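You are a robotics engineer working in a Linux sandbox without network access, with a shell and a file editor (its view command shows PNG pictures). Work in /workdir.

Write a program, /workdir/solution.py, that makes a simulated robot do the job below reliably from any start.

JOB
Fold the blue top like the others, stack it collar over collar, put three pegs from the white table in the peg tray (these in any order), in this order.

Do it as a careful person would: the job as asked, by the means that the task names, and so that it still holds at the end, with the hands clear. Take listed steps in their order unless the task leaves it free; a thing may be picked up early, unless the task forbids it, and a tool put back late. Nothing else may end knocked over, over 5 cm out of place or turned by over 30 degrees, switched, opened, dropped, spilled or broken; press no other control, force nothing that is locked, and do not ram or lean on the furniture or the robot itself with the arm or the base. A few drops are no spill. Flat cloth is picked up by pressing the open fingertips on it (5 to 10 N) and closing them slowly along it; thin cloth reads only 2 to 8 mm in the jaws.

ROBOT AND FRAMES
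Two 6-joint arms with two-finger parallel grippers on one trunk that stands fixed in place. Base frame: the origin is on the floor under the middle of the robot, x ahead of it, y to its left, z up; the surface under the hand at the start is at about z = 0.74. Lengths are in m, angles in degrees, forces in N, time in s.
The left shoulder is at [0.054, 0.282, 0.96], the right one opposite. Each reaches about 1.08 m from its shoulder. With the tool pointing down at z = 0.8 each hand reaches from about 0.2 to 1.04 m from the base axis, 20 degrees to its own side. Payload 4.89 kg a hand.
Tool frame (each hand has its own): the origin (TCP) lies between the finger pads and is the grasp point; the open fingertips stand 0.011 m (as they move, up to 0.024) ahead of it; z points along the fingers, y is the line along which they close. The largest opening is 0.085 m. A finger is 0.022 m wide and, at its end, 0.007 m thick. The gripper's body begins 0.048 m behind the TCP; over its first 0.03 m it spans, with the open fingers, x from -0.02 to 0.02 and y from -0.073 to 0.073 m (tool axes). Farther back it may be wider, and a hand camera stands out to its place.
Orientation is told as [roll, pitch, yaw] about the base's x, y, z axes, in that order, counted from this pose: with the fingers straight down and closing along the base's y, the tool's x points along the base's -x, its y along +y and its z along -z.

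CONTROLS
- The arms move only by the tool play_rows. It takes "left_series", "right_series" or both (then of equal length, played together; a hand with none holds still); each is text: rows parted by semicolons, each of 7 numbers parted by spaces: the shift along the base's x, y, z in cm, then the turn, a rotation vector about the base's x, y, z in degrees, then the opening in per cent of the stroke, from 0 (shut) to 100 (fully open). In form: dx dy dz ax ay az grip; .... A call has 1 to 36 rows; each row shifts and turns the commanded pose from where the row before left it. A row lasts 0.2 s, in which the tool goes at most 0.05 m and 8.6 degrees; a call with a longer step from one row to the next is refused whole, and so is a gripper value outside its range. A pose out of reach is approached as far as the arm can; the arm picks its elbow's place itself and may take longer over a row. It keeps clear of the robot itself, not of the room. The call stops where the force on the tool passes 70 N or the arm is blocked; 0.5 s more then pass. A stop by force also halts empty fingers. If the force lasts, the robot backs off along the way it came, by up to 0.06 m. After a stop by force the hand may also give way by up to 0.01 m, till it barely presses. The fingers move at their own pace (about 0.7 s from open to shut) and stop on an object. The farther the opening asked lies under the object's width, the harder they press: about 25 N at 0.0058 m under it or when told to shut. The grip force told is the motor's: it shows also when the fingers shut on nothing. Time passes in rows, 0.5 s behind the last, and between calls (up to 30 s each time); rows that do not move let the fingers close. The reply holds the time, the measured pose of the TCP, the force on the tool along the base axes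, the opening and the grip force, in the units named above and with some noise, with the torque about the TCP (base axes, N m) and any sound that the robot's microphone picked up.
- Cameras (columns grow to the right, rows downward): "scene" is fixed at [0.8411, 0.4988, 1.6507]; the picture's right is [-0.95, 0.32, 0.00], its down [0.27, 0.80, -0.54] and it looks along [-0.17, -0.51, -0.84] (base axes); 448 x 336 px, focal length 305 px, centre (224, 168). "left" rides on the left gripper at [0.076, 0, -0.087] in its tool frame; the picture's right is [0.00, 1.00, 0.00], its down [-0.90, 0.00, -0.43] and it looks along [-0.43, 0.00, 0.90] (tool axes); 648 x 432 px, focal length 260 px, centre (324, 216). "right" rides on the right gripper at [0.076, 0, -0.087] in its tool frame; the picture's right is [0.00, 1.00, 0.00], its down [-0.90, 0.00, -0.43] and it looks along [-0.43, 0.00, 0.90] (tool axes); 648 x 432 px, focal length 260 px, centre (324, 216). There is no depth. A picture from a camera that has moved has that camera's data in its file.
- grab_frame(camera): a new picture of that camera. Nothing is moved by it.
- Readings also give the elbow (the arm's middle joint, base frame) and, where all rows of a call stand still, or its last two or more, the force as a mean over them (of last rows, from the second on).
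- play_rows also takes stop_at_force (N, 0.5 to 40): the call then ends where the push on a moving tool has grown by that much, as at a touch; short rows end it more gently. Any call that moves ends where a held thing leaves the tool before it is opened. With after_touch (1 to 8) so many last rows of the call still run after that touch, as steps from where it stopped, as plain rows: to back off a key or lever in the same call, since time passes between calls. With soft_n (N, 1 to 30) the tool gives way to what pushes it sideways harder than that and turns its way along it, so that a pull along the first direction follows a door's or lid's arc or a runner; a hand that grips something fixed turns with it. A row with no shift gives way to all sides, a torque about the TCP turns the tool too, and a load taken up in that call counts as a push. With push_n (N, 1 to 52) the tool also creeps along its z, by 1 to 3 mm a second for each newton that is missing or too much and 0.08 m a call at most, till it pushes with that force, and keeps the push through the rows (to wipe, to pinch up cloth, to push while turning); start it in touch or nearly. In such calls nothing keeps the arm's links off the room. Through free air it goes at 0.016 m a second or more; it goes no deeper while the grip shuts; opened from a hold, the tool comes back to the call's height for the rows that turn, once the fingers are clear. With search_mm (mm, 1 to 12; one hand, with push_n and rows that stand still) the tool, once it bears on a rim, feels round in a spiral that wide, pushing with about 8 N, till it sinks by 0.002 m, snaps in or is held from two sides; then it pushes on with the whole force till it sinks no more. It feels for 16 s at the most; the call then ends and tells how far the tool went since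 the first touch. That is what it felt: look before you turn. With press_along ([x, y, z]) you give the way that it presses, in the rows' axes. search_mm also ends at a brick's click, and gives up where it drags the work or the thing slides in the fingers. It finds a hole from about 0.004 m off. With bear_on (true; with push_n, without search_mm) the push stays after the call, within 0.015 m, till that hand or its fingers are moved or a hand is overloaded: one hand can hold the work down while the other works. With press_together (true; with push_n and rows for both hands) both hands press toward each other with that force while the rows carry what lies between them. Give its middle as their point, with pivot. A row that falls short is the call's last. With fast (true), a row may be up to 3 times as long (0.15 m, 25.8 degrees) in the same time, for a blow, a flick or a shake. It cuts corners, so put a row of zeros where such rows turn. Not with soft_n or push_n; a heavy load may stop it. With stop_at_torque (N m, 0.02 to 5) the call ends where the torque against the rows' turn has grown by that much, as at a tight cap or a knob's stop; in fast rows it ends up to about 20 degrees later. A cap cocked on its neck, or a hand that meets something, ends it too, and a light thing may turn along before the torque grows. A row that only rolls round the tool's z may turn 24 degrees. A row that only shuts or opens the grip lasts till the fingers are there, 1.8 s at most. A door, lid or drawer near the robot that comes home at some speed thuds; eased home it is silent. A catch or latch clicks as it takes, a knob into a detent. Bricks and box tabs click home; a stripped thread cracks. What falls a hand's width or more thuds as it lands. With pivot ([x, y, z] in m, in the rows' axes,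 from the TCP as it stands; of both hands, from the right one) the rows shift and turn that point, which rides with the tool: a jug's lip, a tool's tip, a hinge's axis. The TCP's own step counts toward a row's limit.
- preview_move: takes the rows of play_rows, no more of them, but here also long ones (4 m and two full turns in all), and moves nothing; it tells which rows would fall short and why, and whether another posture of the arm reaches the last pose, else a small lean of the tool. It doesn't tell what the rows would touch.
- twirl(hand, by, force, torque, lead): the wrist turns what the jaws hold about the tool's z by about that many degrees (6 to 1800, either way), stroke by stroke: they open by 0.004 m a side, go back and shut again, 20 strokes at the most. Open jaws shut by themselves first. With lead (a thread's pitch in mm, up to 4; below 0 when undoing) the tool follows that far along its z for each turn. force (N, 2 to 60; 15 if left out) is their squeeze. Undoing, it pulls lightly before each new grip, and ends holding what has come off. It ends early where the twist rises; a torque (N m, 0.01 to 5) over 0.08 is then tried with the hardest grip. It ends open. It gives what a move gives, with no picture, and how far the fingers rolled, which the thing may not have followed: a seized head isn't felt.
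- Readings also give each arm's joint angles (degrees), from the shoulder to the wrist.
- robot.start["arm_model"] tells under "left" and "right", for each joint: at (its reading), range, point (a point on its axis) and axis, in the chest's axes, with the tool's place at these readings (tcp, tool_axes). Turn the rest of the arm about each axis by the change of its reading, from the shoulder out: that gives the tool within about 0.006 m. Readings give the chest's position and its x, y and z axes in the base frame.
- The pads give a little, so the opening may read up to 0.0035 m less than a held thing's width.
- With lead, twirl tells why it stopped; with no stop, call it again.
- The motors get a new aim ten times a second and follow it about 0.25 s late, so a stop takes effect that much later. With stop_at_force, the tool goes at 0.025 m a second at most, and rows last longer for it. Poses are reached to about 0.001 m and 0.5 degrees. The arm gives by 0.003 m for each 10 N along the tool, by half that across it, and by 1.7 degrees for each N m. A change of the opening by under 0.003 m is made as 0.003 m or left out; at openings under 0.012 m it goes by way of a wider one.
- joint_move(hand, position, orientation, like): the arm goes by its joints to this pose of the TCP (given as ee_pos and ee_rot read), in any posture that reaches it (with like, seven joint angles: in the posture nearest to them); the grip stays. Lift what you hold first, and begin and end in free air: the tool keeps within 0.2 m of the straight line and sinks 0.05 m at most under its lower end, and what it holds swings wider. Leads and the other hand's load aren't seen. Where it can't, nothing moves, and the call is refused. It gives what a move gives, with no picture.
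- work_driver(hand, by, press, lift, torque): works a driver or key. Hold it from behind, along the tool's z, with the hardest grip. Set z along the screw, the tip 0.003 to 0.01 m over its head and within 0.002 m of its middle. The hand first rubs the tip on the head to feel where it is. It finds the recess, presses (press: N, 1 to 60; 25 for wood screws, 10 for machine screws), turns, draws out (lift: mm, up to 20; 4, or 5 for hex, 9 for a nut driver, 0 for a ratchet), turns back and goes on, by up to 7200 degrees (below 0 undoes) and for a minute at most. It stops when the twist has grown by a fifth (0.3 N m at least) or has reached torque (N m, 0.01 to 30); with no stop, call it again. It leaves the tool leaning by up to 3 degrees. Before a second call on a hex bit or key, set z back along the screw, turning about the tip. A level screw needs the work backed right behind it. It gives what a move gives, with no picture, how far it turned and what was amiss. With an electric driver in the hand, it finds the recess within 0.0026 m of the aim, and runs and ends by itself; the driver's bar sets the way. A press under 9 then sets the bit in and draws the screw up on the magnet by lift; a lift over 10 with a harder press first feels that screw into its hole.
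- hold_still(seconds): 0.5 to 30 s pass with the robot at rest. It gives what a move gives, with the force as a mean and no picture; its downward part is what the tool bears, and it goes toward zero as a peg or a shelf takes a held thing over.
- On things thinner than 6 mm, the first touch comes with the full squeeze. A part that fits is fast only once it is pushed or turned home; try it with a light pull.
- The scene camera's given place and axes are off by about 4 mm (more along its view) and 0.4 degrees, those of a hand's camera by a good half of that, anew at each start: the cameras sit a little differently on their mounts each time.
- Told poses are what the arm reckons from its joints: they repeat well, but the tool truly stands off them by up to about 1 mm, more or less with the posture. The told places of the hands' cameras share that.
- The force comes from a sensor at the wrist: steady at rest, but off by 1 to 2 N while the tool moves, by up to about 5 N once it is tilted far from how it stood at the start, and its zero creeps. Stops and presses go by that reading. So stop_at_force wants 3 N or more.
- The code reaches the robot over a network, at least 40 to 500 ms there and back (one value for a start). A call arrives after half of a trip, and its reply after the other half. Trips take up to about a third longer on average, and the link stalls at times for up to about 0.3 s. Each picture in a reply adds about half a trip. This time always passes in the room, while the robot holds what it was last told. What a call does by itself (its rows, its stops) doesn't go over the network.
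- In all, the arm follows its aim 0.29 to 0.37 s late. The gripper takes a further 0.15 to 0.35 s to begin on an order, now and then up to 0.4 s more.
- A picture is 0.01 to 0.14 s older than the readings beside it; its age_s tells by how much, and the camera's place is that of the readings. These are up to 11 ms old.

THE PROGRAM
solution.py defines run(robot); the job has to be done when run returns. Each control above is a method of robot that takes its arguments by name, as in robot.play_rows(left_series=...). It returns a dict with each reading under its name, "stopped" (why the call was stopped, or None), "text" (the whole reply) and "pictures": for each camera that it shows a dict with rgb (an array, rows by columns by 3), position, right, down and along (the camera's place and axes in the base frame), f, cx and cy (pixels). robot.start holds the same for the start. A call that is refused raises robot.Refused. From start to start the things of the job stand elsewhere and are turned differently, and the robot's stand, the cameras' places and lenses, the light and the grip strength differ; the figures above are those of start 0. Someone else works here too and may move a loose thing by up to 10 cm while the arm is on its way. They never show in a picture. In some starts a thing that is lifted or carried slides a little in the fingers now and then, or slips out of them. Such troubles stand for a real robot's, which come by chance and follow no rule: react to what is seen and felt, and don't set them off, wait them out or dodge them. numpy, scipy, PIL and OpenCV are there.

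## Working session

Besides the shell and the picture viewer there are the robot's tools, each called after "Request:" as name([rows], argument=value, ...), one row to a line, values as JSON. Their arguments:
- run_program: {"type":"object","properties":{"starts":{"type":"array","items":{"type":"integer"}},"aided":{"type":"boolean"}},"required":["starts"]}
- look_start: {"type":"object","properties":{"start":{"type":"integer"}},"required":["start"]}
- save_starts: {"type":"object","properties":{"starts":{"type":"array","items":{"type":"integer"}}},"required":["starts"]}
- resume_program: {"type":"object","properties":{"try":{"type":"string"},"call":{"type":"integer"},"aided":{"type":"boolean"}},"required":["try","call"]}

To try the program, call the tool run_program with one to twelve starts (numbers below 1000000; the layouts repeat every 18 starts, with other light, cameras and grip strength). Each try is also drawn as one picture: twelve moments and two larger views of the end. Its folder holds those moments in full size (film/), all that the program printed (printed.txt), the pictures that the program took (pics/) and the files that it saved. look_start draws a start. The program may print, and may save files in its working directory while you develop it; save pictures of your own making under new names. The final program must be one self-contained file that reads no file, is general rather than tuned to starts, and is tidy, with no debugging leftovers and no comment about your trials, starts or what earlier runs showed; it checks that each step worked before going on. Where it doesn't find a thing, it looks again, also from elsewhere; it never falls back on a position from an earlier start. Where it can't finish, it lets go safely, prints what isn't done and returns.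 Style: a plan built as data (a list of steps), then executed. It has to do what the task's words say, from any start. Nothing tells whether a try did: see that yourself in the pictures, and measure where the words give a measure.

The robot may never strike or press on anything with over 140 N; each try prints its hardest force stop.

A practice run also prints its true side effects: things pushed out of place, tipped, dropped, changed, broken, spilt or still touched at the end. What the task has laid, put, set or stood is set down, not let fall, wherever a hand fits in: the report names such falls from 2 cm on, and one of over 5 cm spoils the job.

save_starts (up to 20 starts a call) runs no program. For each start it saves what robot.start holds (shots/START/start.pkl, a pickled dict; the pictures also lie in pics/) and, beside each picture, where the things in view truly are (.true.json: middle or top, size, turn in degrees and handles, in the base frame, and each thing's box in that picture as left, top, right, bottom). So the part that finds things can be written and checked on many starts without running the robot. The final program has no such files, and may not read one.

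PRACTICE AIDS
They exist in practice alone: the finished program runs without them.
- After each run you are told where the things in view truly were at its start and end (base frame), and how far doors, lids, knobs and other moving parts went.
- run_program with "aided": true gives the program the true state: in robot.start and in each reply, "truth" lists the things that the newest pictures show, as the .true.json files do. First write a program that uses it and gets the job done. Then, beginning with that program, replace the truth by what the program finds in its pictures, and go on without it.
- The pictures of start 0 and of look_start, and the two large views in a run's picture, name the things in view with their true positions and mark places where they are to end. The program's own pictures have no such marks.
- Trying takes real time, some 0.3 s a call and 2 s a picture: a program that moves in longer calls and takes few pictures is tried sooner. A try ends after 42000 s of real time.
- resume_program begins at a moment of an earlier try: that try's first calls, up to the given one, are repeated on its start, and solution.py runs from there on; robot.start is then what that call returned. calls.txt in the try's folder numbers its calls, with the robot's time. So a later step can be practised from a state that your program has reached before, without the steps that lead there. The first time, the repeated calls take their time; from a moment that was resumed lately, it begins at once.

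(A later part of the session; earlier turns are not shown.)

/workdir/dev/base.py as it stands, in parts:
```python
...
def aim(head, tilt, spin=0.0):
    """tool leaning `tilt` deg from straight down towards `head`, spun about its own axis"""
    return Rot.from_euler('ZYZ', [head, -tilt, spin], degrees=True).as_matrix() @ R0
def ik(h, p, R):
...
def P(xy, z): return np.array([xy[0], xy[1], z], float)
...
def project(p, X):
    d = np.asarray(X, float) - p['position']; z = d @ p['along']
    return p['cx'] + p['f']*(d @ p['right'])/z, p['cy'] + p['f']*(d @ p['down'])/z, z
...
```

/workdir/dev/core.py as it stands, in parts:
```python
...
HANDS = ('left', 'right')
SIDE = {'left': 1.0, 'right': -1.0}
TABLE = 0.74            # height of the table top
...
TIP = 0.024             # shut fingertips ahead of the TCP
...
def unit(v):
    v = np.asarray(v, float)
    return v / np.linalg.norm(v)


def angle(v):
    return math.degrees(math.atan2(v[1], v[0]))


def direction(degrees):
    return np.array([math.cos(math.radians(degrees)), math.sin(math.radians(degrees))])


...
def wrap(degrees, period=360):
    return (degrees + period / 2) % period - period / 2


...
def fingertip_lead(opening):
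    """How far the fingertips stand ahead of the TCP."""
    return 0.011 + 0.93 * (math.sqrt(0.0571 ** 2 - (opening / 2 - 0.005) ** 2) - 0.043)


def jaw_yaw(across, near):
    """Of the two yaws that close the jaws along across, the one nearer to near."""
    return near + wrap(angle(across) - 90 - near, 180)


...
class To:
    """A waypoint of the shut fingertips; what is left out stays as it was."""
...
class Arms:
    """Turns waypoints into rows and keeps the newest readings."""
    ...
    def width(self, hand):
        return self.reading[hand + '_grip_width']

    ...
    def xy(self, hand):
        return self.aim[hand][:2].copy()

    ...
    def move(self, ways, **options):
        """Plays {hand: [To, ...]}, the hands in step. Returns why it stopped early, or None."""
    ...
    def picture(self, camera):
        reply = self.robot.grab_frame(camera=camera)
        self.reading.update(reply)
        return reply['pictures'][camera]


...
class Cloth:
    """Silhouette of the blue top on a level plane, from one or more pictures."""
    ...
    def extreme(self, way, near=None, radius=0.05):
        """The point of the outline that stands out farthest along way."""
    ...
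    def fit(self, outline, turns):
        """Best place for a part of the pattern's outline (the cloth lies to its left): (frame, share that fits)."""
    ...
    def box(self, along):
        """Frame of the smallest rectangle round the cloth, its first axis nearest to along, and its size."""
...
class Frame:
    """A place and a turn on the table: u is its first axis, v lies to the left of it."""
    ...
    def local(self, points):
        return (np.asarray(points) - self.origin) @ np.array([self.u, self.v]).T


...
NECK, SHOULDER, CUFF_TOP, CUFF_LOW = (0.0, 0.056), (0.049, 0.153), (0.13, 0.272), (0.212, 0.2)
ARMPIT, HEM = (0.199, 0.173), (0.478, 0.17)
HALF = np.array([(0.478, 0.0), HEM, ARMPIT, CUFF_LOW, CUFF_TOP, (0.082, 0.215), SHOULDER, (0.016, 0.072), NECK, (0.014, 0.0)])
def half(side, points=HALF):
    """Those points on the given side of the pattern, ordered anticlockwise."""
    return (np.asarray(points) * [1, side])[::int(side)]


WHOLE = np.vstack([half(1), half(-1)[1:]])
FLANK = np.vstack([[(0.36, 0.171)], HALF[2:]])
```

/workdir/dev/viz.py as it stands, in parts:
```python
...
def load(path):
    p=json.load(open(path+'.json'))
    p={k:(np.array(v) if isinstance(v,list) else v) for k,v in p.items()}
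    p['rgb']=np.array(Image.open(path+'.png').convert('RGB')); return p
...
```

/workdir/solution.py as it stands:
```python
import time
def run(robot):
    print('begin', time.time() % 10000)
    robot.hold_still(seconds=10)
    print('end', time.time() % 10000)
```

View /workdir/pics/a.png

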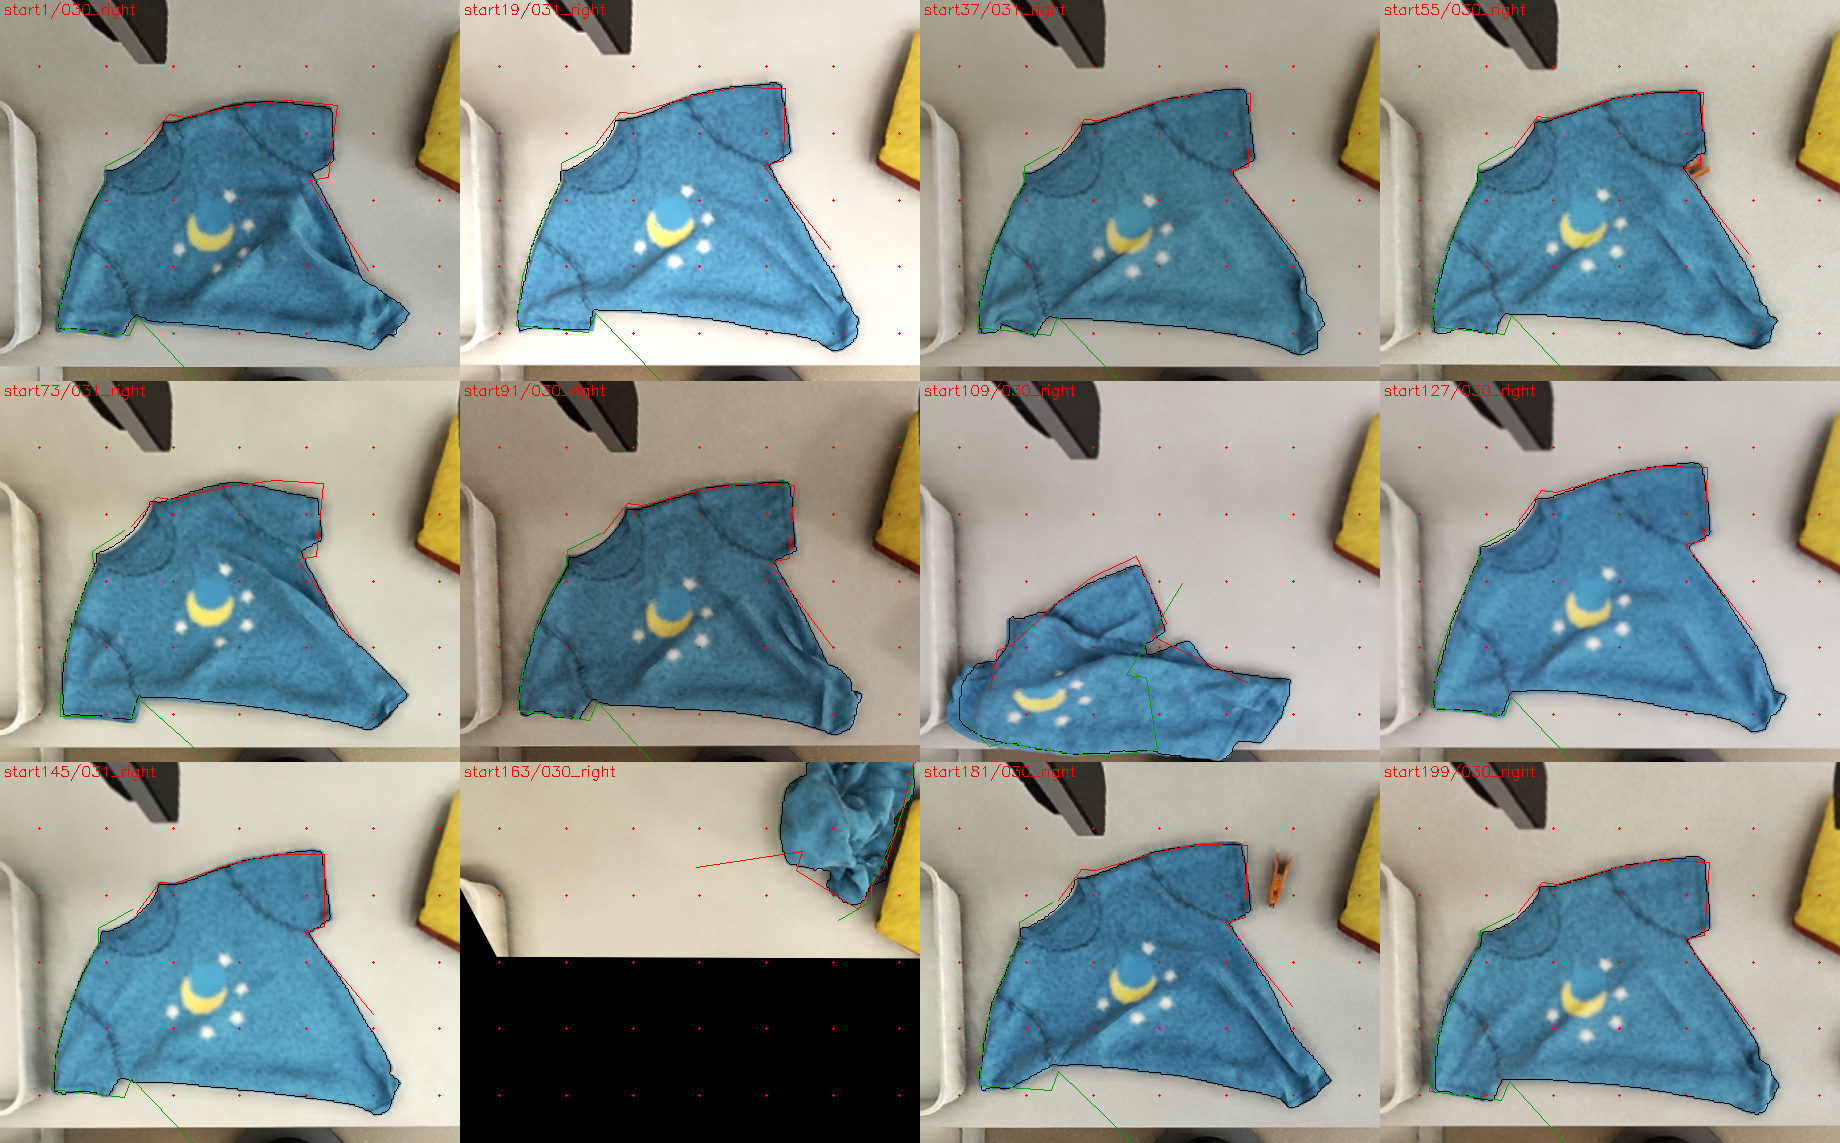

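```bash
cd /workdir; cat > dev/e4.py <<'E'

import time, traceback
FS = [352.2, 397.6, 310.4, 345.4, 311.3, 347.6, 392.6, 359.2, 286.5, 346.7, 329.0, 311.9]
#            route open  tilt sweep twist half     transfer tangent
VARIANTS = [('A', .032, 50, 1, 0, 'hem', 'a', 0), ('A', .032, 0, 0, -35, 'collar', 'c', 0), ('A', .026, 50, 0, -60, 'hem', 'c', 0),
            ('A', .040, 25, 1, 0, 'collar', 'a', 0), ('A', .026, 0, 1, -35, 'hem', 'a', 1), ('A', .032, 25, 0, -60, 'hem', 'c', 1),
            ('A', .040, 50, 0, 0, 'collar', 't', 0), ('A', .032, 50, 1, -35, 'hem', '2', 0), ('A', .026, 25, 1, -60, 'hem', 'a', 0),
            ('B', .032, 0, 0, 0, '', '2', 0), ('B', .040, 0, 0, -35, '', '2', 0), ('B', .032, 0, 0, -35, '', '2', 0)]
def run(robot):
    k = int(np.argmin([abs(f - robot.start['pictures']['scene']['f']) for f in FS]))
    ROUTE, OPEN, TILT, SWEEP, TWIST, HALFWAY, TR, TANGENT = VARIANTS[k]
    A = Arms(robot); out = open('log.txt', 'w'); t0 = time.time()
    def say(*a): print(*a, file=out, flush=True)
    say('variant', k, VARIANTS[k])
    def go(tag, ways, **kw):
        st = A.move(ways, **kw); r = A.reading
        say('%-9s t=%.1f wall=%.0f' % (tag, r['t'], time.time()-t0), *['| %s %s F%s w%.4f' % (h[0], A.aim[h][:6].round(3).tolist(), r[h+'_force'], A.width(h)) for h in ways], st and st[:90])
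        return st
    def things(name): return [t for t in A.reading.get('truth', []) if t['name'] == name]
    def see(tag, cams, z=TABLE+0.005):
        c = Cloth([A.picture(h) for h in cams], z); t = things('blue pyjama top')
        say(tag, 'area %.3f moon %d' % (c.area, len(c.moon)), t and (t[0]['own_corners'], t[0]['neck'], t[0]['lies_open'], t[0]['top_z'])); return c
    yc = 0.07
    def look(tag, pre={}):
        go(tag, {h: pre.get(h, [To(z=0.9)]) + [To([0.62, yc + SIDE[h]*0.19], 1.13, -90*SIDE[h], (0, 0), 0.085)] for h in HANDS})
        return see(tag, HANDS)
    def pinch(spots, w=OPEN, edge=True, sweep=SWEEP):
        """hand -> (point, inward, yaw, lean)"""
        for attempt in range(3):
            down, shut = {}, {}
            for h, (e, d, yaw, lean) in spots.items():
                t = math.radians(np.linalg.norm(lean)); d = unit(d)
                c = e + d*((w/2 - 0.008 + attempt*0.006) if edge else 0) + (unit(lean)*0.008 if t > 0.1 else 0)
                z = TABLE + 0.011*math.sin(t) - attempt*0.0007; zo = z - (TIP - fingertip_lead(w))*math.cos(t) - 0.0003
                down[h] = [To(c, zo+0.05, yaw, lean, w), To(z=zo+0.008), To(z=zo, rows=2)]
                shut[h] = [To(c + d*w/2*(sweep and edge), z+0.0002, jaws=0, rows=5), To(z=z+0.0017, rows=3), To(z=z+0.014, rows=2)]
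            go('press', down); go('pinched', shut)
            spots = {h: s for h, s in spots.items() if A.width(h) < 0.0008}
            if not spots: return
        raise RuntimeError('pinch failed')
    def comb(h, xy, z, d, gap=0.018): return [To(xy + d*0.002, z, jaws=gap, rows=2), To(xy + d*0.004, rows=2), To(xy + d*0.04, z+0.004, rows=3), To(z=z+0.07)]
    def inward(c, p):
        return unit(c.points[np.linalg.norm(c.points - p, axis=1) < 0.035].mean(0) - p)
    def start_yaw(now, later, yaw_later): return yaw_later - wrap(angle(later) - angle(now))
    try:
        # basket and pegs
        b = things('wash basket')[0]; f = Frame(b['centre'][:2], b['yaw']); rim = f.at(0, -0.131); heap = np.array(things('blue pyjama top')[0]['centre'][:2]) + [0, 0.12]
        pegs = [t['centre'][:2] for t in things('peg')]; tray = Frame([0.45, -0.461], 56)
        go('rim', {'left': [To(rim, 0.85, f.turn, jaws=0.04), To(z=0.772), To(z=0.7721, jaws=0, rows=4)]})
        go('basket', {'left': [To(rim + [0, 0.12], 0.773, step=0.025), To(jaws=0.03, z=0.7731, rows=3), To(z=0.9), To(heap, 0.95)]})
        for i, q in enumerate(pegs):
            go('over', {'right': [To(z=0.9), To(np.array(q) - [0.02, 0], 0.9, 0, (0, 0), 0.085)]}); A.picture('right')
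            cand = [t for t in things('peg') if np.linalg.norm(np.array(t['centre'][:2]) - tray.origin) > 0.07]
            t = min(cand, key=lambda t: np.linalg.norm(np.array(t['centre'][:2]) - q))
            go('peg', {'right': [To(t['centre'][:2], 0.8, jaw_yaw(direction(t['yaw']), 0), jaws=0.045), To(z=0.7445), To(z=0.745, jaws=0.008, rows=4)]}); w = A.width('right')
            spot = tray.at([0.026, -0.026, 0][i], 0)
            go('tray', {'right': [To(z=0.83), To(spot, 0.83, jaw_yaw(tray.u, 0)), To(z=0.775)]})
            go('set', {'right': [To(z=0.751 if i < 2 else 0.757)]}, stop_at_force=4)
            go('drop', {'right': [To(jaws=w + 0.006, z=A.z('right') + 0.0001, rows=3), To(z=0.85)]})
        A.picture('right')
        go('near', {'left': [To(heap, 0.86, 0, jaws=0.06)], 'right': [To([0.62, yc-0.36], 1.02, 90, jaws=0.085)]})
        go('lay1', {'left': [To(z=0.766), To(z=0.767, jaws=0, rows=3), To(z=0.769, rows=4), To(heap - [0, 0.05], 1.076), To([0.62, yc-0.08], 1.056), To([0.62, yc-0.06], 0.996), To([0.62, yc+0.18], 0.836)],
                    'right': [To()]*6 + [To([0.62, yc-0.12])]})
        c = see('lay1', ['right']); rim = c.rim[(c.rim - A.xy('left')) @ -Y > 0.05]; B = rim[np.argmax(np.linalg.norm(rim - A.xy('left'), axis=1))]
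        B = c.extreme(B - A.xy('left'), B); d = unit(inward(c, B) + unit(A.xy('left') - B)); say('B', B, d)
        pinch({'right': (B, d, start_yaw(d, Y, 0), (0, 0))}, 0.036)
        for again in range(2):
            go('lay2', {'left': [To(jaws=0.06, rows=3), To([0.55, yc+0.42], 1.02, -90), To(jaws=0.085), To(), To(), To([0.62, yc+0.15])],
                        'right': [To(z=A.z('right')+0.04), To([0.62, yc+0.03], 0.98), To([0.62, yc+0.15], 1.31, TWIST - 40*again, direction(55)*50), To(rows=2), To([0.62, yc+0.14], 1.25), To([0.62, yc-0.2], 0.976, lean=(0, 0))]})
            c = see('lay2', ['left']); end = c.extreme(Y); S = c.extreme([-1, 0.5], end, 0.17)
            back = c.rim[(c.rim[:, 1] < S[1]) & (c.rim[:, 1] > S[1] - 0.17) & (c.rim[:, 0] < end[0] + 0.05)]
            hull = cv2.convexHull(c.rim.astype('f4')); notch = max([cv2.pointPolygonTest(hull, tuple(map(float, p)), True) for p in back] + [0])
            say('S', S, 'end', end, 'notch', notch)
            if notch > 0.014: break
        d = inward(c, S); pinch({'left': (S, d, start_yaw(d, -Y, 0), (0, 0))}, 0.036)
        def both(x, z, half, yaw=None, lean=None): return {h: To([x, yc + SIDE[h]*half], z, yaw, lean) for h in HANDS}
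        def seq(*ws): return {h: [w[h] for w in ws] for h in HANDS}
        go('lay3', seq(both(0.75, 1.116, 0.22), both(0.82, 1.076, 0.23, 0), both(0.48, 0.806, 0.228, None, (0, 0)), both(0.41, 0.756, 0.228)))
        go('diag', {'left': comb('left', A.xy('left'), 0.756, -X) + [To([0.62, yc+0.06], 1.13, -90, jaws=0.085)]})
        c = see('diag', ['left']); f, share = c.fit(half(1, FLANK), range(180, 270, 8)); T = c.extreme(f.v, f.at(*CUFF_TOP), 0.06); say('flank', f.origin, f.turn, share, T)
        pinch({'left': (T, -f.v, start_yaw(-f.v, X, -90), (0, 0))}, 0.036)
        sep = min(np.linalg.norm(A.xy('left') - A.xy('right')), 0.35); say('sep', np.linalg.norm(A.xy('left') - A.xy('right')))
        def side(x, z, s=1, **kw): return {'left': To([x, yc - 0.22 + sep*0.96], z, -90, **kw), 'right': To([x + s*sep*0.275, yc - 0.22], z, -60, **kw)}
        mid = {'left': To([0.74, yc + 0.05], 1.0), 'right': To([0.62, yc - 0.22], 1.0)}
        if ROUTE == 'A':
            go('lay4', seq(mid, side(0.85, 1.26), side(0.85, 1.245, rows=2), side(0.46, 0.82, lean=(0, 0)), side(0.385, 0.757)))
            c = look('flat', {h: comb(h, A.xy(h), 0.757, -X) for h in HANDS})
        else:
            go('lay4', seq(mid, side(0.44, 1.26, -1), side(0.44, 1.245, -1, rows=2), side(0.84, 0.82, -1, lean=(0, 0)), side(0.91, 0.757, -1)))
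            c = look('flat', {h: comb(h, A.xy(h), 0.757, X) for h in HANDS})
        f, share = c.fit(WHOLE, range(240, 300, 6)); say('whole', f.origin, f.turn, share)
        if share < 0.6: return
        M = 0.106
        def lines(c, f, s):
            """fold line on side s, parallel to the folded edge opposite"""
            q = f.local(c.rim); q = q[(q[:, 0] > 0.07) & (q[:, 0] < 0.43) & (q[:, 1]*s < 0)]; p = np.polyfit(q[:, 0], q[:, 1], 1); say('edge', p)
            return lambda a: np.polyval(p, a) + s*0.211
        def fold_over(c, f, s, line):
            n = -s*f.v; corner = c.extreme(f.u + s*f.v, f.at(HEM[0], s*HEM[1]), 0.06)
            e = {'left': c.extreme(s*f.v, f.at(CUFF_TOP[0], s*CUFF_TOP[1]), 0.08), 'right': c.extreme(s*f.v, corner - f.u*0.026, 0.02)}
            a = f.local(corner)[0] - 0.02; e['right'] = f.at(a, f.local(e['right'])[1]); say('edges', e)
            spots = {h: (e[h], n, jaw_yaw(n, -90*SIDE[h]), (0, 0)) for h in HANDS}
            if TANGENT and s > 0:
                pinch({'left': (e['left'] + n*0.026, f.u, jaw_yaw(f.u, 0), -n*25)}, 0.036, edge=False); del spots['left']
            pinch(spots); ways = {}
            for h in HANDS:
                a, b = f.local(e[h]); p = f.at(a, line(a)); r = abs(b - line(a)) - (OPEN - 0.008); q = p + n*(r - 0.008); now = A.xy(h); zz = 0.762 if h == 'right' else 0.766
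                ways[h] = [To(now + (q - now)*t, zz + r*z, lean=-n*TILT*l, step=0.035) for t, z, l in ((0.15, 0.35, 0.2), (0.5, 0.62, 0.6), (0.85, 0.35, 0.9), (1, 0, 1))] + comb(h, q, zz, n, 0.016)
                say('fold', h, r, now, q)
            return look('fold', ways)
        def fold_under(c, f, s, line):
            n = s*f.v; hem = f.local(c.extreme(f.u, f.at(HEM[0], line(HEM[0])), 0.03))[0] - 0.016
            e = {'left': f.at(0.047, line(0.047)), 'right': f.at(hem, line(hem))}
            pinch({h: (e[h], n, jaw_yaw(n, -90*SIDE[h]), (0, 0)) for h in HANDS}, edge=False); ways = {}
            for h in HANDS:
                q = e[h] - n*(OPEN/2 - 0.004)
                ways[h] = [To(e[h] - n*0.05, 0.86), To(e[h] - n*0.135, 0.915), To(rows=2), To(e[h] - n*0.075, 0.85), To(q - n*0.012, 0.785), To(q, 0.76, rows=2)] + comb(h, q, 0.76, n, 0.022)
            return look('fold', ways)
        fold = fold_over if ROUTE == 'A' else fold_under; s = -1 if ROUTE == 'A' else 1
        c = fold(c, f, s, lambda a: s*M)
        f, share = c.fit(half(-s, np.vstack([[(0.478, 0.06)], HALF[1:]])), range(240, 300, 6)); say('other', f.origin, f.turn, share)
        c = fold(c, f, -s, lines(c, f, -s))
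        f, (L, Wd) = c.box(-Y); L = np.ptp(f.local(c.rim)[:, 0]); say('strip', f.origin, f.turn, L, Wd)
        C = Frame([0.72, -0.38], -21); PZ = 0.781
        def lay_on_pile(hands, offs, d, depth, yaws, m):
            """the held edge ends on the pile's side towards d"""
            at = lambda a, z, **kw: {h: To(C.origin + d*a + offs[h], z, **kw) for h in hands}
            lift = [{h: To(A.xy(h) + pull*0.05, 0.86) for h in hands}, {h: To(A.xy(h) + pull*0.1, 1.03) for h in hands}]
            over = {h: To(C.origin - d*(depth/2 + 0.005) + offs[h], PZ + depth + 0.02, yaws[h], (0, 0)) for h in hands}
            go('hang', {h: [w[h] for w in lift + [over]] for h in hands})
            if len(hands) == 1:
                go('peek', {'left': [To([0.62, -0.02], 1.0, -90, (0, -50))]}); A.picture('left'); go('back', {'left': [To([0.6, 0.25], 1.05, -90, (0, 0))]})
            A.picture('scene')
            path = [at(-depth/2 + 0.005, PZ + depth - m - 0.005), at(-0.02, PZ + depth*0.62), at(depth/2 - m - 0.02, PZ + 0.06), at(depth/2 - m, PZ + 0.025)]
            go('onpile', {h: [w[h] for w in path] + comb(h, C.origin + d*(depth/2 - m) + offs[h], PZ + 0.025, d, 0.035) + [To(z=1.0)] for h in hands})
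        if ROUTE == 'B':
            e = {'right': f.at(0, Wd/2 - 0.02), 'left': f.at(0, -Wd/2 + 0.02)}; turn = C.turn + 180 - f.turn - 360*(f.turn > 0); turn = wrap(turn)
            pinch({'right': (e['right'], f.u, jaw_yaw(f.u, 0), (0, 0)), 'left': (e['left'], f.u, jaw_yaw(f.u, 0), f.v*22)}, 0.04, edge=False); pull = np.zeros(2)
            lay_on_pile(HANDS, {h: C.v*SIDE[h]*(Wd/2 - 0.02) for h in HANDS}, -C.u, 0.244, {h: A.yaw(h) + turn for h in HANDS}, 0.018)
        else:
            s = 1 if HALFWAY == 'hem' else -1; n = -s*f.u; w = 0.036 if s > 0 else 0.045; m = w - 0.008 + (0 if s > 0 else 0.02); off = min(0.076, Wd/2 - 0.025)
            e = {h: f.at(s*(L/2 - (0 if s > 0 else 0.02)), SIDE[h]*off) for h in HANDS}
            pinch({h: (e[h], n, jaw_yaw(n, 0), f.v*22*(h == 'right')) for h in HANDS}, w)
            drag = 0.12 if k == 7 else 0; ways = {}
            for h in HANDS:
                now = A.xy(h); q = f.at(-s*(L/2 - m - 0.004 - drag), SIDE[h]*off); first = [To(now - n*0.0, 0.84), To(now - n*(drag - 0.012), 0.84)] if drag else []; now = now - n*drag
                ways[h] = first + [To(now + (q - now)*t, z) for t, z in ((0.12, 0.845), (0.35, 0.905), (0.6, 0.91), (0.87, 0.84), (1, 0.778))] + comb(h, q, 0.778, n, 0.022)
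            c = look('half', ways); f, size = c.box(n); say('bundle', f.origin, f.turn, size)   # f.u: fold -> open end
            turn = wrap(C.turn - f.turn); flip = s > 0; w = 0.05; m = w - 0.014
            if TR == '2':
                off = size[1]/2 - 0.028; pull = f.u; turn = wrap(C.turn + 180 - f.turn)
                pinch({h: (f.at(-size[0]/2, -SIDE[h]*off), f.u, jaw_yaw(f.u, 0), X*22*(h == 'right')) for h in HANDS}, w)
                lay_on_pile(HANDS, {h: C.v*SIDE[h]*off for h in HANDS}, -C.u, size[0], {h: A.yaw(h) + turn for h in HANDS}, m)
            else:
                if TR == 'a': pull, d, depth = f.u, -C.u, size[0]; turn = wrap(turn + 180*flip)
                elif TR == 't': pull, d, depth = -f.u, C.u, size[0]
                else: pull, d, depth = f.v*np.sign(f.v[0]), -C.v, size[1]
                e = f.origin - pull*depth/2 + (pull*0.012 if TR == 't' else 0); yaw = jaw_yaw(pull, 15 - turn/2)
                go('aside', {'left': [To([0.55, 0.42], 1.1)]})
                pinch({'right': (e, pull, yaw, (0, 0))}, 0.06 if TR == 't' else w)
                lay_on_pile(['right'], {'right': np.zeros(2)}, d, depth, {'right': yaw + turn}, m + (0.02 if TR == 't' else 0))
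        go('end', {'left': [To([0.55, 0.2], 1.1)], 'right': [To(C.origin - C.u*0.03, 1.08, C.turn, (0, 0), 0.085)]})
        c = see('end', ['right'], 0.795); f, size = c.box(C.u); say('final', C.local(f.origin), f.turn - C.turn, size, c.area/size.prod(), [(t['centre'], t['yaw']) for t in things('folded pyjama top')])
        print('done', k)
    except Exception:
        say(traceback.format_exc()); print('failed', k); A.picture('scene')
E
cat > dev/mock.py <<'E'
"""Offline stand-in: checks row limits, reach and arm-to-arm clearance, draws a fake top for the cameras."""
import sys, pickle, json, math, numpy as np, cv2
from scipy.spatial.transform import Rotation as Rot
sys.path.insert(0, '/workdir/dev')
import base
def caps(h, p, R):
    k = base.ik(h, p, R)
    if 'q' not in k: return k, []
    s = base.SIDE[h]; a = math.radians(-s*k['q'][0]); fw = np.array([math.cos(a), math.sin(a), 0]); lat = np.array([-math.sin(a), math.cos(a), 0])*s
    S = np.array([0.06, 0.42*s, 0.96]); q2 = math.radians(k['q'][1]); E = S + 0.425*(fw*math.sin(q2) + np.array([0, 0, math.cos(q2)])); F = k['W1'] + lat*0.127
    z = R[:, 2]; cam = p + R @ [0.076, 0, -0.087]
    return k, [('finger', p + z*0.015, p - z*0.04, 0.015), ('hand', p - z*0.08, k['W'] - z*0.03, 0.045), ('knuckle', p - z*0.055 + R[:, 1]*0.045, p - z*0.055 - R[:, 1]*0.045, 0.02), ('cam', cam, cam, 0.027), ('w2', k['W'], k['W1'], 0.045), ('w1', k['W1'], F, 0.045),
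               ('fore', F, E, 0.045), ('upper', S - lat*0.137, E - lat*0.137, 0.06)]
def segd(a, b):
    t = np.linspace(0, 1, 9)[:, None]; P = a[1] + (a[2]-a[1])*t; Q = b[1] + (b[2]-b[1])*t
    return np.linalg.norm(P[:, None]-Q[None], axis=2).min() - a[3] - b[3]
class Mock:
    class Refused(Exception): pass
    def __init__(s, i, draw):
        s.start = pickle.load(open(f'/workdir/shots/{i}/start.pkl', 'rb')); s.draw = draw
        th = {}
        for c in ('left', 'right', 'scene'):
            for t in json.load(open(f'/workdir/shots/{i}/pics/000_{c}.true.json'))['things']: th[(t['name'], str(t.get('centre')))] = t
        s.start['truth'] = list(th.values()); s.s = {k: v for k, v in s.start.items() if k != 'pictures'}; s.s['stopped'] = None; s.n = 0
        s.P = {h: (np.array(s.s[h+'_ee_pos']), Rot.from_euler('xyz', s.s[h+'_ee_rot'], degrees=True).as_matrix() @ base.R0) for h in base.SIDE}
    def play_rows(s, **kw):
        s.n += 1; rows = {h: np.array([[float(x) for x in r.split()] for r in kw[h+'_series'].split(';')]) for h in base.SIDE if h+'_series' in kw}
        N = {len(r) for r in rows.values()}; assert len(N) == 1; N = N.pop(); assert N <= 36; bad = {}
        for i in range(N):
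            for h in rows:
                r = rows[h][i]; assert np.linalg.norm(r[:3]) <= 5 and np.linalg.norm(r[3:6]) <= 8.6 and 0 <= r[6] <= 100, r
                s.P[h] = (s.P[h][0] + r[:3]/100, Rot.from_rotvec(r[3:6], degrees=True).as_matrix() @ s.P[h][1])
            C = {}
            for h in base.SIDE:
                k, C[h] = caps(h, *s.P[h])
                if 'q' not in k or k['q'][2] > 158 or abs(k['q'][5]) > 170 or not 12 < k['q'][4] < 168 or k['q'][1] < -90 or not -60 < k['q'][3] < 268: bad['ik'+h] = (i, s.P[h][0].round(3), k.get('q'), round(k['D'], 3))
                for c in C[h][1:]:
                    if min(c[1][2], c[2][2]) - c[3] < 0.75 and c[1][0] > 0.3: bad['low'+h+c[0]] = (i, round(min(c[1][2], c[2][2]) - c[3], 3))
            if C['left'] and C['right']:
                d = min((segd(a, b), a[0], b[0]) for a in C['left'] for b in C['right'])
                if d[0] < min(0.025, bad.get('near', (1,))[0]): bad['near'] = (round(d[0], 3), d[1], d[2], i, s.P['left'][0].round(2), s.P['right'][0].round(2))
        if bad: print('   BAD call', s.n, bad)
        for h in rows:
            s.s[h+'_ee_pos'] = s.P[h][0].round(4).tolist(); s.s[h+'_ee_rot'] = Rot.from_matrix(s.P[h][1] @ base.R0).as_euler('xyz', degrees=True).round(1).tolist()
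            s.s[h+'_grip_width'] = max(0.003, rows[h][-1, 6]*0.00085)
        s.s['t'] += N*0.2 + 0.6
        return dict(s.s)
    def grab_frame(s, camera):
        pic = dict(s.start['pictures'][camera])
        if camera != 'scene':
            p, R = s.P[camera]; pic.update(position=p + R @ [0.076, 0, -0.087], right=R[:, 1], down=R @ [-0.903, 0, -0.43], along=R @ [-0.43, 0, 0.903])
            im = np.full((432, 648, 3), 200, 'u1')
            for poly, z, col in s.draw(s, camera):
                u, v, d = base.project(pic, np.c_[poly, np.full(len(poly), z)]); cv2.fillPoly(im, [np.int32(np.c_[u, v]*8 - 4)], col, cv2.LINE_AA, 3)
            pic['rgb'] = im
        return dict(s.s, pictures={camera: pic})
E
cat dev/core.py dev/e4.py > solution.py
cat > /tmp/m.py <<'E'
import sys, os; sys.path.insert(0,'/workdir/dev'); sys.path.insert(0,'/workdir')
from mock import *; import solution as S
os.makedirs('/tmp/mk',exist_ok=True); os.chdir('/tmp/mk')
def draw(m, cam):
    tag=[l for l in open('log.txt').read().splitlines() if ' t=' in l]; last=tag[-1].split()[0]; nf=sum(l.startswith('fold ') for l in tag); B='B' in open('log.txt').readline()
    f=S.Frame([0.645,0.31],-90); W=S.WHOLE.copy()
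    rect=lambda x0,x1,y0,y1: np.array([[x0,y0],[x1,y0],[x1,y1],[x0,y1]])
    if last=='lay1': P=np.array([[0.62,0.04],[0.68,0.12],[0.68,0.27],[0.52,0.27],[0.56,0.1]])
    elif last=='lay2': P=np.array([[0.63,0.25],[0.7,0.18],[0.7,-0.1],[0.6,-0.1],[0.6,0.1],[0.54,0.18]])
    elif last=='diag': P=S.Frame([0.68,0.21],219).at(*W[W[:,1]>-0.1].T)
    elif last=='flat': P=f.at(*W.T)
    elif last=='fold':
        W[:,1]=np.clip(W[:,1],-0.103 if (nf>1 or not B) else -1,0.103 if (nf>1 or B) else 1); P=f.at(*W.T)
    elif last=='half': P=rect(0.54,0.75,0.07,0.31) if 'hem' in open('log.txt').readline() else rect(0.54,0.75,-0.17,0.07)
    else: P=rect(0.6,0.84,-0.49,-0.27)
    return [(P,0.745,(70,140,200))]
for s in [1,19,37,55,73,91,109,127,145,163,181,199]:
    m=Mock(s,draw); S.run(m); print(s,'t',round(m.s['t']))
    txt=open('log.txt').read()
    if 'Trace' in txt: print(txt[-900:])
    if s in(1,): print(txt)
E
python3 /tmp/m.py 2>&1 | cut -c1-260
```

```text
done 0
1 t 169
variant 0 ('A', 0.032, 50, 1, 0, 'hem', 'a', 0)
rim       t=2.6 wall=0 | l [0.557, 0.289, 0.772, 4.0, -0.0, -0.0] F[0.0, 0.0, 0.0] w0.0030 None
basket    t=6.0 wall=0 | l [0.548, 0.54, 0.95, 4.0, -0.0, -0.0] F[0.0, 0.0, 0.0] w0.0300 None
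over      t=7.8 wall=0 | r [0.712, -0.132, 0.9, 0.0, 0.0, 0.0] F[0.0, 0.0, 0.0] w0.0850 None
peg       t=10.2 wall=0 | r [0.732, -0.132, 0.745, -12.0, 0.0, 0.0] F[0.0, 0.0, 0.0] w0.0080 None
tray      t=13.4 wall=0 | r [0.465, -0.439, 0.775, -34.0, 0.0, 0.0] F[0.0, 0.0, 0.0] w0.0080 None
set       t=14.2 wall=0 | r [0.465, -0.439, 0.751, -34.0, 0.0, 0.0] F[0.0, 0.0, 0.0] w0.0080 None
drop      t=16.0 wall=0 | r [0.465, -0.439, 0.85, -34.0, 0.0, 0.0] F[0.0, 0.0, 0.0] w0.0140 None
over      t=18.8 wall=0 | r [0.498, -0.043, 0.9, 0.0, 0.0, 0.0] F[0.0, 0.0, 0.0] w0.0850 None
peg       t=21.2 wall=0 | r [0.518, -0.043, 0.745, 4.0, 0.0, 0.0] F[0.0, 0.0, 0.0] w0.0080 None
tray      t=24.6 wall=0 | r [0.435, -0.483, 0.775, -34.0, 0.0, 0.0] F[0.0, 0.0, 0.0] w0.0080 None
set       t=25.4 wall=0 | r [0.435, -0.483, 0.751, -34.0, 0.0, 0.0] F[0.0, 0.0, 0.0] w0.0080 None
drop      t=27.2 wall=0 | r [0.435, -0.483, 0.85, -34.0, 0.0, 0.0] F[0.0, 0.0, 0.0] w0.0140 None
over      t=29.6 wall=0 | r [0.439, -0.184, 0.9, 0.0, 0.0, 0.0] F[0.0, 0.0, 0.0] w0.0850 None
peg       t=33.0 wall=0 | r [0.459, -0.184, 0.745, -66.0, 0.0, 0.0] F[0.0, 0.0, 0.0] w0.0080 None
tray      t=35.6 wall=0 | r [0.45, -0.461, 0.775, -34.0, 0.0, 0.0] F[0.0, 0.0, 0.0] w0.0080 None
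set       t=36.4 wall=0 | r [0.45, -0.461, 0.757, -34.0, 0.0, 0.0] F[0.0, 0.0, 0.0] w0.0080 None
drop      t=38.0 wall=0 | r [0.45, -0.461, 0.85, -34.0, 0.0, 0.0] F[0.0, 0.0, 0.0] w0.0140 None
near      t=41.6 wall=1 | l [0.548, 0.54, 0.86, 0.0, -0.0, -0.0] F[0.0, 0.0, 0.0] w0.0600 | r [0.62, -0.29, 1.02, 90.0, 0.0, 0.0] F[0.0, 0.0, 0.0] w0.0850 None
lay1      t=50.2 wall=1 | l [0.62, 0.25, 0.836, 0.0, -0.0, -0.0] F[0.0, 0.0, 0.0] w0.0030 | r [0.62, -0.05, 1.02, 90.0, 0.0, 0.0] F[0.0, 0.0, 0.0] w0.0850 None
lay1 area 0.006 moon 0 ([[0.503, 0.312, 0.746], [0.591, 0.413, 0.746], [0.559, 0.414, 0.75], [0.461, 0.372, 0.745]], [0.557, 0.488, 0.748], 0.21, 0.826)
B [0.62  0.042] [-0.03568714  0.99936301]
press     t=53.6 wall=1 | r [0.62, 0.052, 0.738, 2.045, 0.0, 0.0] F[0.0, 0.0, 0.0] w0.0360 None
pinched   t=56.2 wall=1 | r [0.619, 0.07, 0.754, 2.045, 0.0, 0.0] F[0.0, 0.0, 0.0] w0.0030 None
lay2      t=63.8 wall=1 | l [0.62, 0.22, 1.02, -90.0, -0.0, -0.0] F[0.0, 0.0, 0.0] w0.0850 | r [0.62, -0.13, 0.976, 0.0, 0.0, 0.0] F[0.0, 0.0, 0.0] w0.0030 None
lay2 area 0.022 moon 0 ([[0.503, 0.312, 0.746], [0.591, 0.413, 0.746], [0.559, 0.414, 0.75], [0.461, 0.372, 0.745]], [0.557, 0.488, 0.748], 0.21, 0.826)
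S [0.542 0.182] end [0.63  0.248] notch 0.02234535886657591
press     t=69.2 wall=1 | l [0.552, 0.18, 0.738, 77.405, 0.0, 0.0] F[0.0, 0.0, 0.0] w0.0360 None
pinched   t=71.8 wall=1 | l [0.569, 0.176, 0.754, 77.405, 0.0, 0.0] F[0.0, 0.0, 0.0] w0.0030 None
lay3      t=78.6 wall=1 | l [0.41, 0.298, 0.756, 0.0, 0.0, 0.0] F[0.0, 0.0, 0.0] w0.0030 | r [0.41, -0.158, 0.756, 0.0, 0.0, 0.0] F[0.0, 0.0, 0.0] w0.0030 None
diag      t=83.2 wall=1 | l [0.62, 0.13, 1.13, -90.0, 0.0, 0.0] F[0.0, 0.0, 0.0] w0.0850 None
diag area 0.094 moon 0 ([[0.503, 0.312, 0.746], [0.591, 0.413, 0.746], [0.559, 0.414, 0.75], [0.461, 0.372, 0.745]], [0.557, 0.488, 0.748], 0.21, 0.826)
flank [0.6823466  0.20853868] 218.7591631588285 0.9305555555555556 [ 0.748 -0.082]
press     t=87.6 wall=2 | l [0.742, -0.074, 0.738, 38.759, 0.0, 0.0] F[0.0, 0.0, 0.0] w0.0360 None
pinched   t=90.2 wall=2 | l [0.73, -0.06, 0.754, 38.759, 0.0, 0.0] F[0.0, 0.0, 0.0] w0.0030 None
sep 0.33507151797967016
lay4      t=99.6 wall=2 | l [0.385, 0.172, 0.757, -90.0, 0.0, 0.0] F[0.0, 0.0, 0.0] w0.0030 | r [0.477, -0.15, 0.757, -60.0, 0.0, 0.0] F[0.0, 0.0, 0.0] w0.0030 None
flat      t=105.8 wall=2 | l [0.62, 0.26, 1.13, -90.0, 0.0, 0.0] F[0.0, 0.0, 0.0] w0.0850 | r [0.62, -0.12, 1.13, 90.0, 0.0, 0.0] F[0.0, 0.0, 0.0] w0.0850 None
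flat area 0.176 moon 0 ([[0.503, 0.312, 0.746], [0.591, 0.413, 0.746], [0.559, 0.414, 0.75], [0.461, 0.372, 0.745]], [0.557, 0.488, 0.748], 0.21, 0.826)
whole [0.64497819 0.30999985] 270.0001106808842 1.0
edges {'left': array([0.374, 0.18 ]), 'right': array([ 0.47400001, -0.148     ])}
press     t=109.0 wall=3 | l [0.382, 0.18, 0.739, -90.0, 0.0, 0.0] F[0.0, 0.0, 0.0] w0.0320 | r [0.482, -0.148, 0.739, 90.0, 0.0, 0.0] F[0.0, 0.0, 0.0] w0.0320 None
pinched   t=111.6 wall=3 | l [0.398, 0.18, 0.754, -90.0, 0.0, 0.0] F[0.0, 0.0, 0.0] w0.0030 | r [0.498, -0.148, 0.754, 90.0, 0.0, 0.0] F[0.0, 0.0, 0.0] w0.0030 None
fold left 0.14097844392787182 [0.398      0.18000005] [0.67195689 0.18000058]
fold right 0.04097906595022128 [ 0.49800001 -0.14799996] [ 0.57195814 -0.14799981]
fold      t=118.2 wall=3 | l [0.62, 0.26, 1.13, -90.0, 0.0, 0.0] F[0.0, 0.0, 0.0] w0.0850 | r [0.62, -0.12, 1.13, 90.0, 0.0, 0.0] F[0.0, 0.0, 0.0] w0.0850 None
fold area 0.136 moon 0 ([[0.503, 0.312, 0.746], [0.591, 0.413, 0.746], [0.559, 0.414, 0.75], [0.461, 0.372, 0.745]], [0.557, 0.488, 0.748], 0.21, 0.826)
other [0.64623434 0.30999967] 269.99940306029487 1.0
edge [ 0.00018326 -0.10432182]
edges {'left': array([0.916, 0.18 ]), 'right': array([ 0.81599994, -0.14800002])}
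press     t=121.4 wall=4 | l [0.908, 0.18, 0.739, -90.001, 0.0, 0.0] F[0.0, 0.0, 0.0] w0.0320 | r [0.808, -0.148, 0.739, 89.999, 0.0, 0.0] F[0.0, 0.0, 0.0] w0.0320 None
pinched   t=124.0 wall=4 | l [0.892, 0.18, 0.754, -90.001, 0.0, 0.0] F[0.0, 0.0, 0.0] w0.0030 | r [0.792, -0.148, 0.754, 89.999, 0.0, 0.0] F[0.0, 0.0, 0.0] w0.0030 None
fold left 0.13906501366448545 [0.892      0.18000025] [0.62186997 0.18000306]
fold right 0.03900825788326285 [ 0.79199994 -0.14799977] [ 0.72198342 -0.14799904]
fold      t=130.4 wall=4 | l [0.62, 0.26, 1.13, -90.0, 0.0, 0.0] F[0.0, 0.0, 0.0] w0.0850 | r [0.62, -0.12, 1.13, 90.0, 0.0, 0.0] F[0.0, 0.0, 0.0] w0.0850 None
fold area 0.097 moon 0 ([[0.503, 0.312, 0.746], [0.591, 0.413, 0.746], [0.559, 0.414, 0.75], [0.461, 0.372, 0.745]], [0.557, 0.488, 0.748], 0.21, 0.826)
strip [0.645 0.067] -90.0 0.478 0.20612244897959203
press     t=134.0 wall=4 | l [0.721, -0.162, 0.738, 0.0, 0.0, 0.0] F[0.0, 0.0, 0.0] w0.0360 | r [0.577, -0.162, 0.743, 0.0, 22.0, 0.0] F[0.0, 0.0, 0.0] w0.0360 None
pinched   t=136.6 wall=4 | l [0.721, -0.144, 0.754, 0.0, 0.0, 0.0] F[0.0, 0.0, 0.0] w0.0030 | r [0.577, -0.144, 0.758, 0.0, 22.0, 0.0] F[0.0, 0.0, 0.0] w0.0030 None
half      t=144.2 wall=4 | l [0.62, 0.26, 1.13, -90.0, 0.0, 0.0] F[0.0, 0.0, 0.0] w0.0850 | r [0.62, -0.12, 1.13, 90.0, 0.0, 0.0] F[0.0, 0.0, 0.0] w0.0850 None
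half area 0.051 moon 0 ([[0.503, 0.312, 0.746], [0.591, 0.413, 0.746], [0.559, 0.414, 0.75], [0.461, 0.372, 0.745]], [0.557, 0.488, 0.748], 0.21, 0.826)
bundle [0.645 0.19 ] 90.0 [0.24081633 0.21020408]
aside     t=145.6 wall=4 | l [0.55, 0.42, 1.1, -90.0, 0.0, 0.0] F[0.0, 0.0, 0.0] w0.0850 None
press     t=149.0 wall=4 | r [0.645, 0.087, 0.736, 0.0, 0.0, 0.0] F[0.0, 0.0, 0.0] w0.0500 None
pinched   t=151.6 wall=4 | r [0.645, 0.112, 0.754, 0.0, 0.0, 0.0] F[0.0, 0.0, 0.0] w0.0030 None
hang      t=156.6 wall=4 | r [0.837, -0.425, 1.042, 69.0, 0.0, 0.0] F[0.0, 0.0, 0.0] w0.0030 None
peek      t=159.2 wall=4 | l [0.62, -0.02, 1.0, -90.0, 0.0, -50.0] F[0.0, 0.0, 0.0] w0.0850 None
back      t=161.2 wall=4 | l [0.6, 0.25, 1.05, -90.0, 0.0, 0.0] F[0.0, 0.0, 0.0] w0.0850 None
onpile    t=166.0 wall=4 | r [0.604, -0.335, 1.0, 69.0, 0.0, 0.0] F[0.0, 0.0, 0.0] w0.0350 None
end       t=168.8 wall=4 | l [0.55, 0.2, 1.1, -90.0, 0.0, 0.0] F[0.0, 0.0, 0.0] w0.0850 | r [0.692, -0.369, 1.08, -21.0, 0.0, 0.0] F[0.0, 0.0, 0.0] w0.0850 None
end area 0.043 moon 0 ([[0.503, 0.312, 0.746], [0.591, 0.413, 0.746], [0.559, 0.414, 0.75], [0.461, 0.372, 0.745]], [0.557, 0.488, 0.748], 0.21, 0.826)
final [-1.17458606e-02 -9.56960878e-05] 21.0 [0.21428571 0.19616327] 1.0171527257594568 [([0.72, -0.38, 0.771], -111.0), ([0.715, -0.385, 0.75], -113.0)]

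done 1
19 t 169
done 2
37 t 168
done 3
55 t 166
done 4
73 t 176
done 5
91 t 175
done 6
109 t 168
   BAD call 41 {'near': (np.float64(0.02), 'cam', 'hand', 4, array([ 0.72, -0.25,  0.86]), array([ 0.57, -0.25,  0.86]))}
   BAD call 45 {'near': (np.float64(-0.01), 'cam', 'hand', 11, array([0.76, 0.04, 1.05]), array([ 0.64, -0.01,  1.06])), 'ikleft': (22, array([ 0.846, -0.339,  1.043]), None, 0.838)}
   BAD call 46 {'ikleft': (1, array([ 0.836, -0.335,  0.982]), None, 0.832), 'lowleftw2': (17, np.float64(0.74)), 'lowleftw1': (17, np.float64(0.74)), 'lowleftfore': (17, np.float64(0.74)), 'lowleftknuckle': (15, np.float64(0.749))}
done 7
127 t 165
done 8
145 t 170
   BAD call 41 {'ikleft': (21, array([ 0.849, -0.334,  1.046]), None, 0.838)}
   BAD call 42 {'ikleft': (0, array([ 0.84 , -0.33 ,  1.003]), None, 0.83), 'lowleftw2': (16, np.float64(0.74)), 'lowleftw1': (16, np.float64(0.74)), 'lowleftfore': (16, np.float64(0.74)), 'lowleftknuckle': (14, np.float64(0.749))}
done 9
163 t 149
   BAD call 41 {'ikleft': (21, array([ 0.849, -0.334,  1.046]), None, 0.838)}
   BAD call 42 {'ikleft': (0, array([ 0.84 , -0.33 ,  1.003]), None, 0.83), 'lowleftw2': (16, np.float64(0.74)), 'lowleftw1': (16, np.float64(0.74)), 'lowleftfore': (16, np.float64(0.74)), 'lowleftknuckle': (14, np.float64(0.749))}
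done 10
181 t 150
   BAD call 41 {'ikleft': (21, array([ 0.849, -0.334,  1.046]), None, 0.838)}
   BAD call 42 {'ikleft': (0, array([ 0.84 , -0.33 ,  1.003]), None, 0.83), 'lowleftw2': (16, np.float64(0.74)), 'lowleftw1': (16, np.float64(0.74)), 'lowleftfore': (16, np.float64(0.74)), 'lowleftknuckle': (14, np.float64(0.749))}
done 11
199 t 150
```

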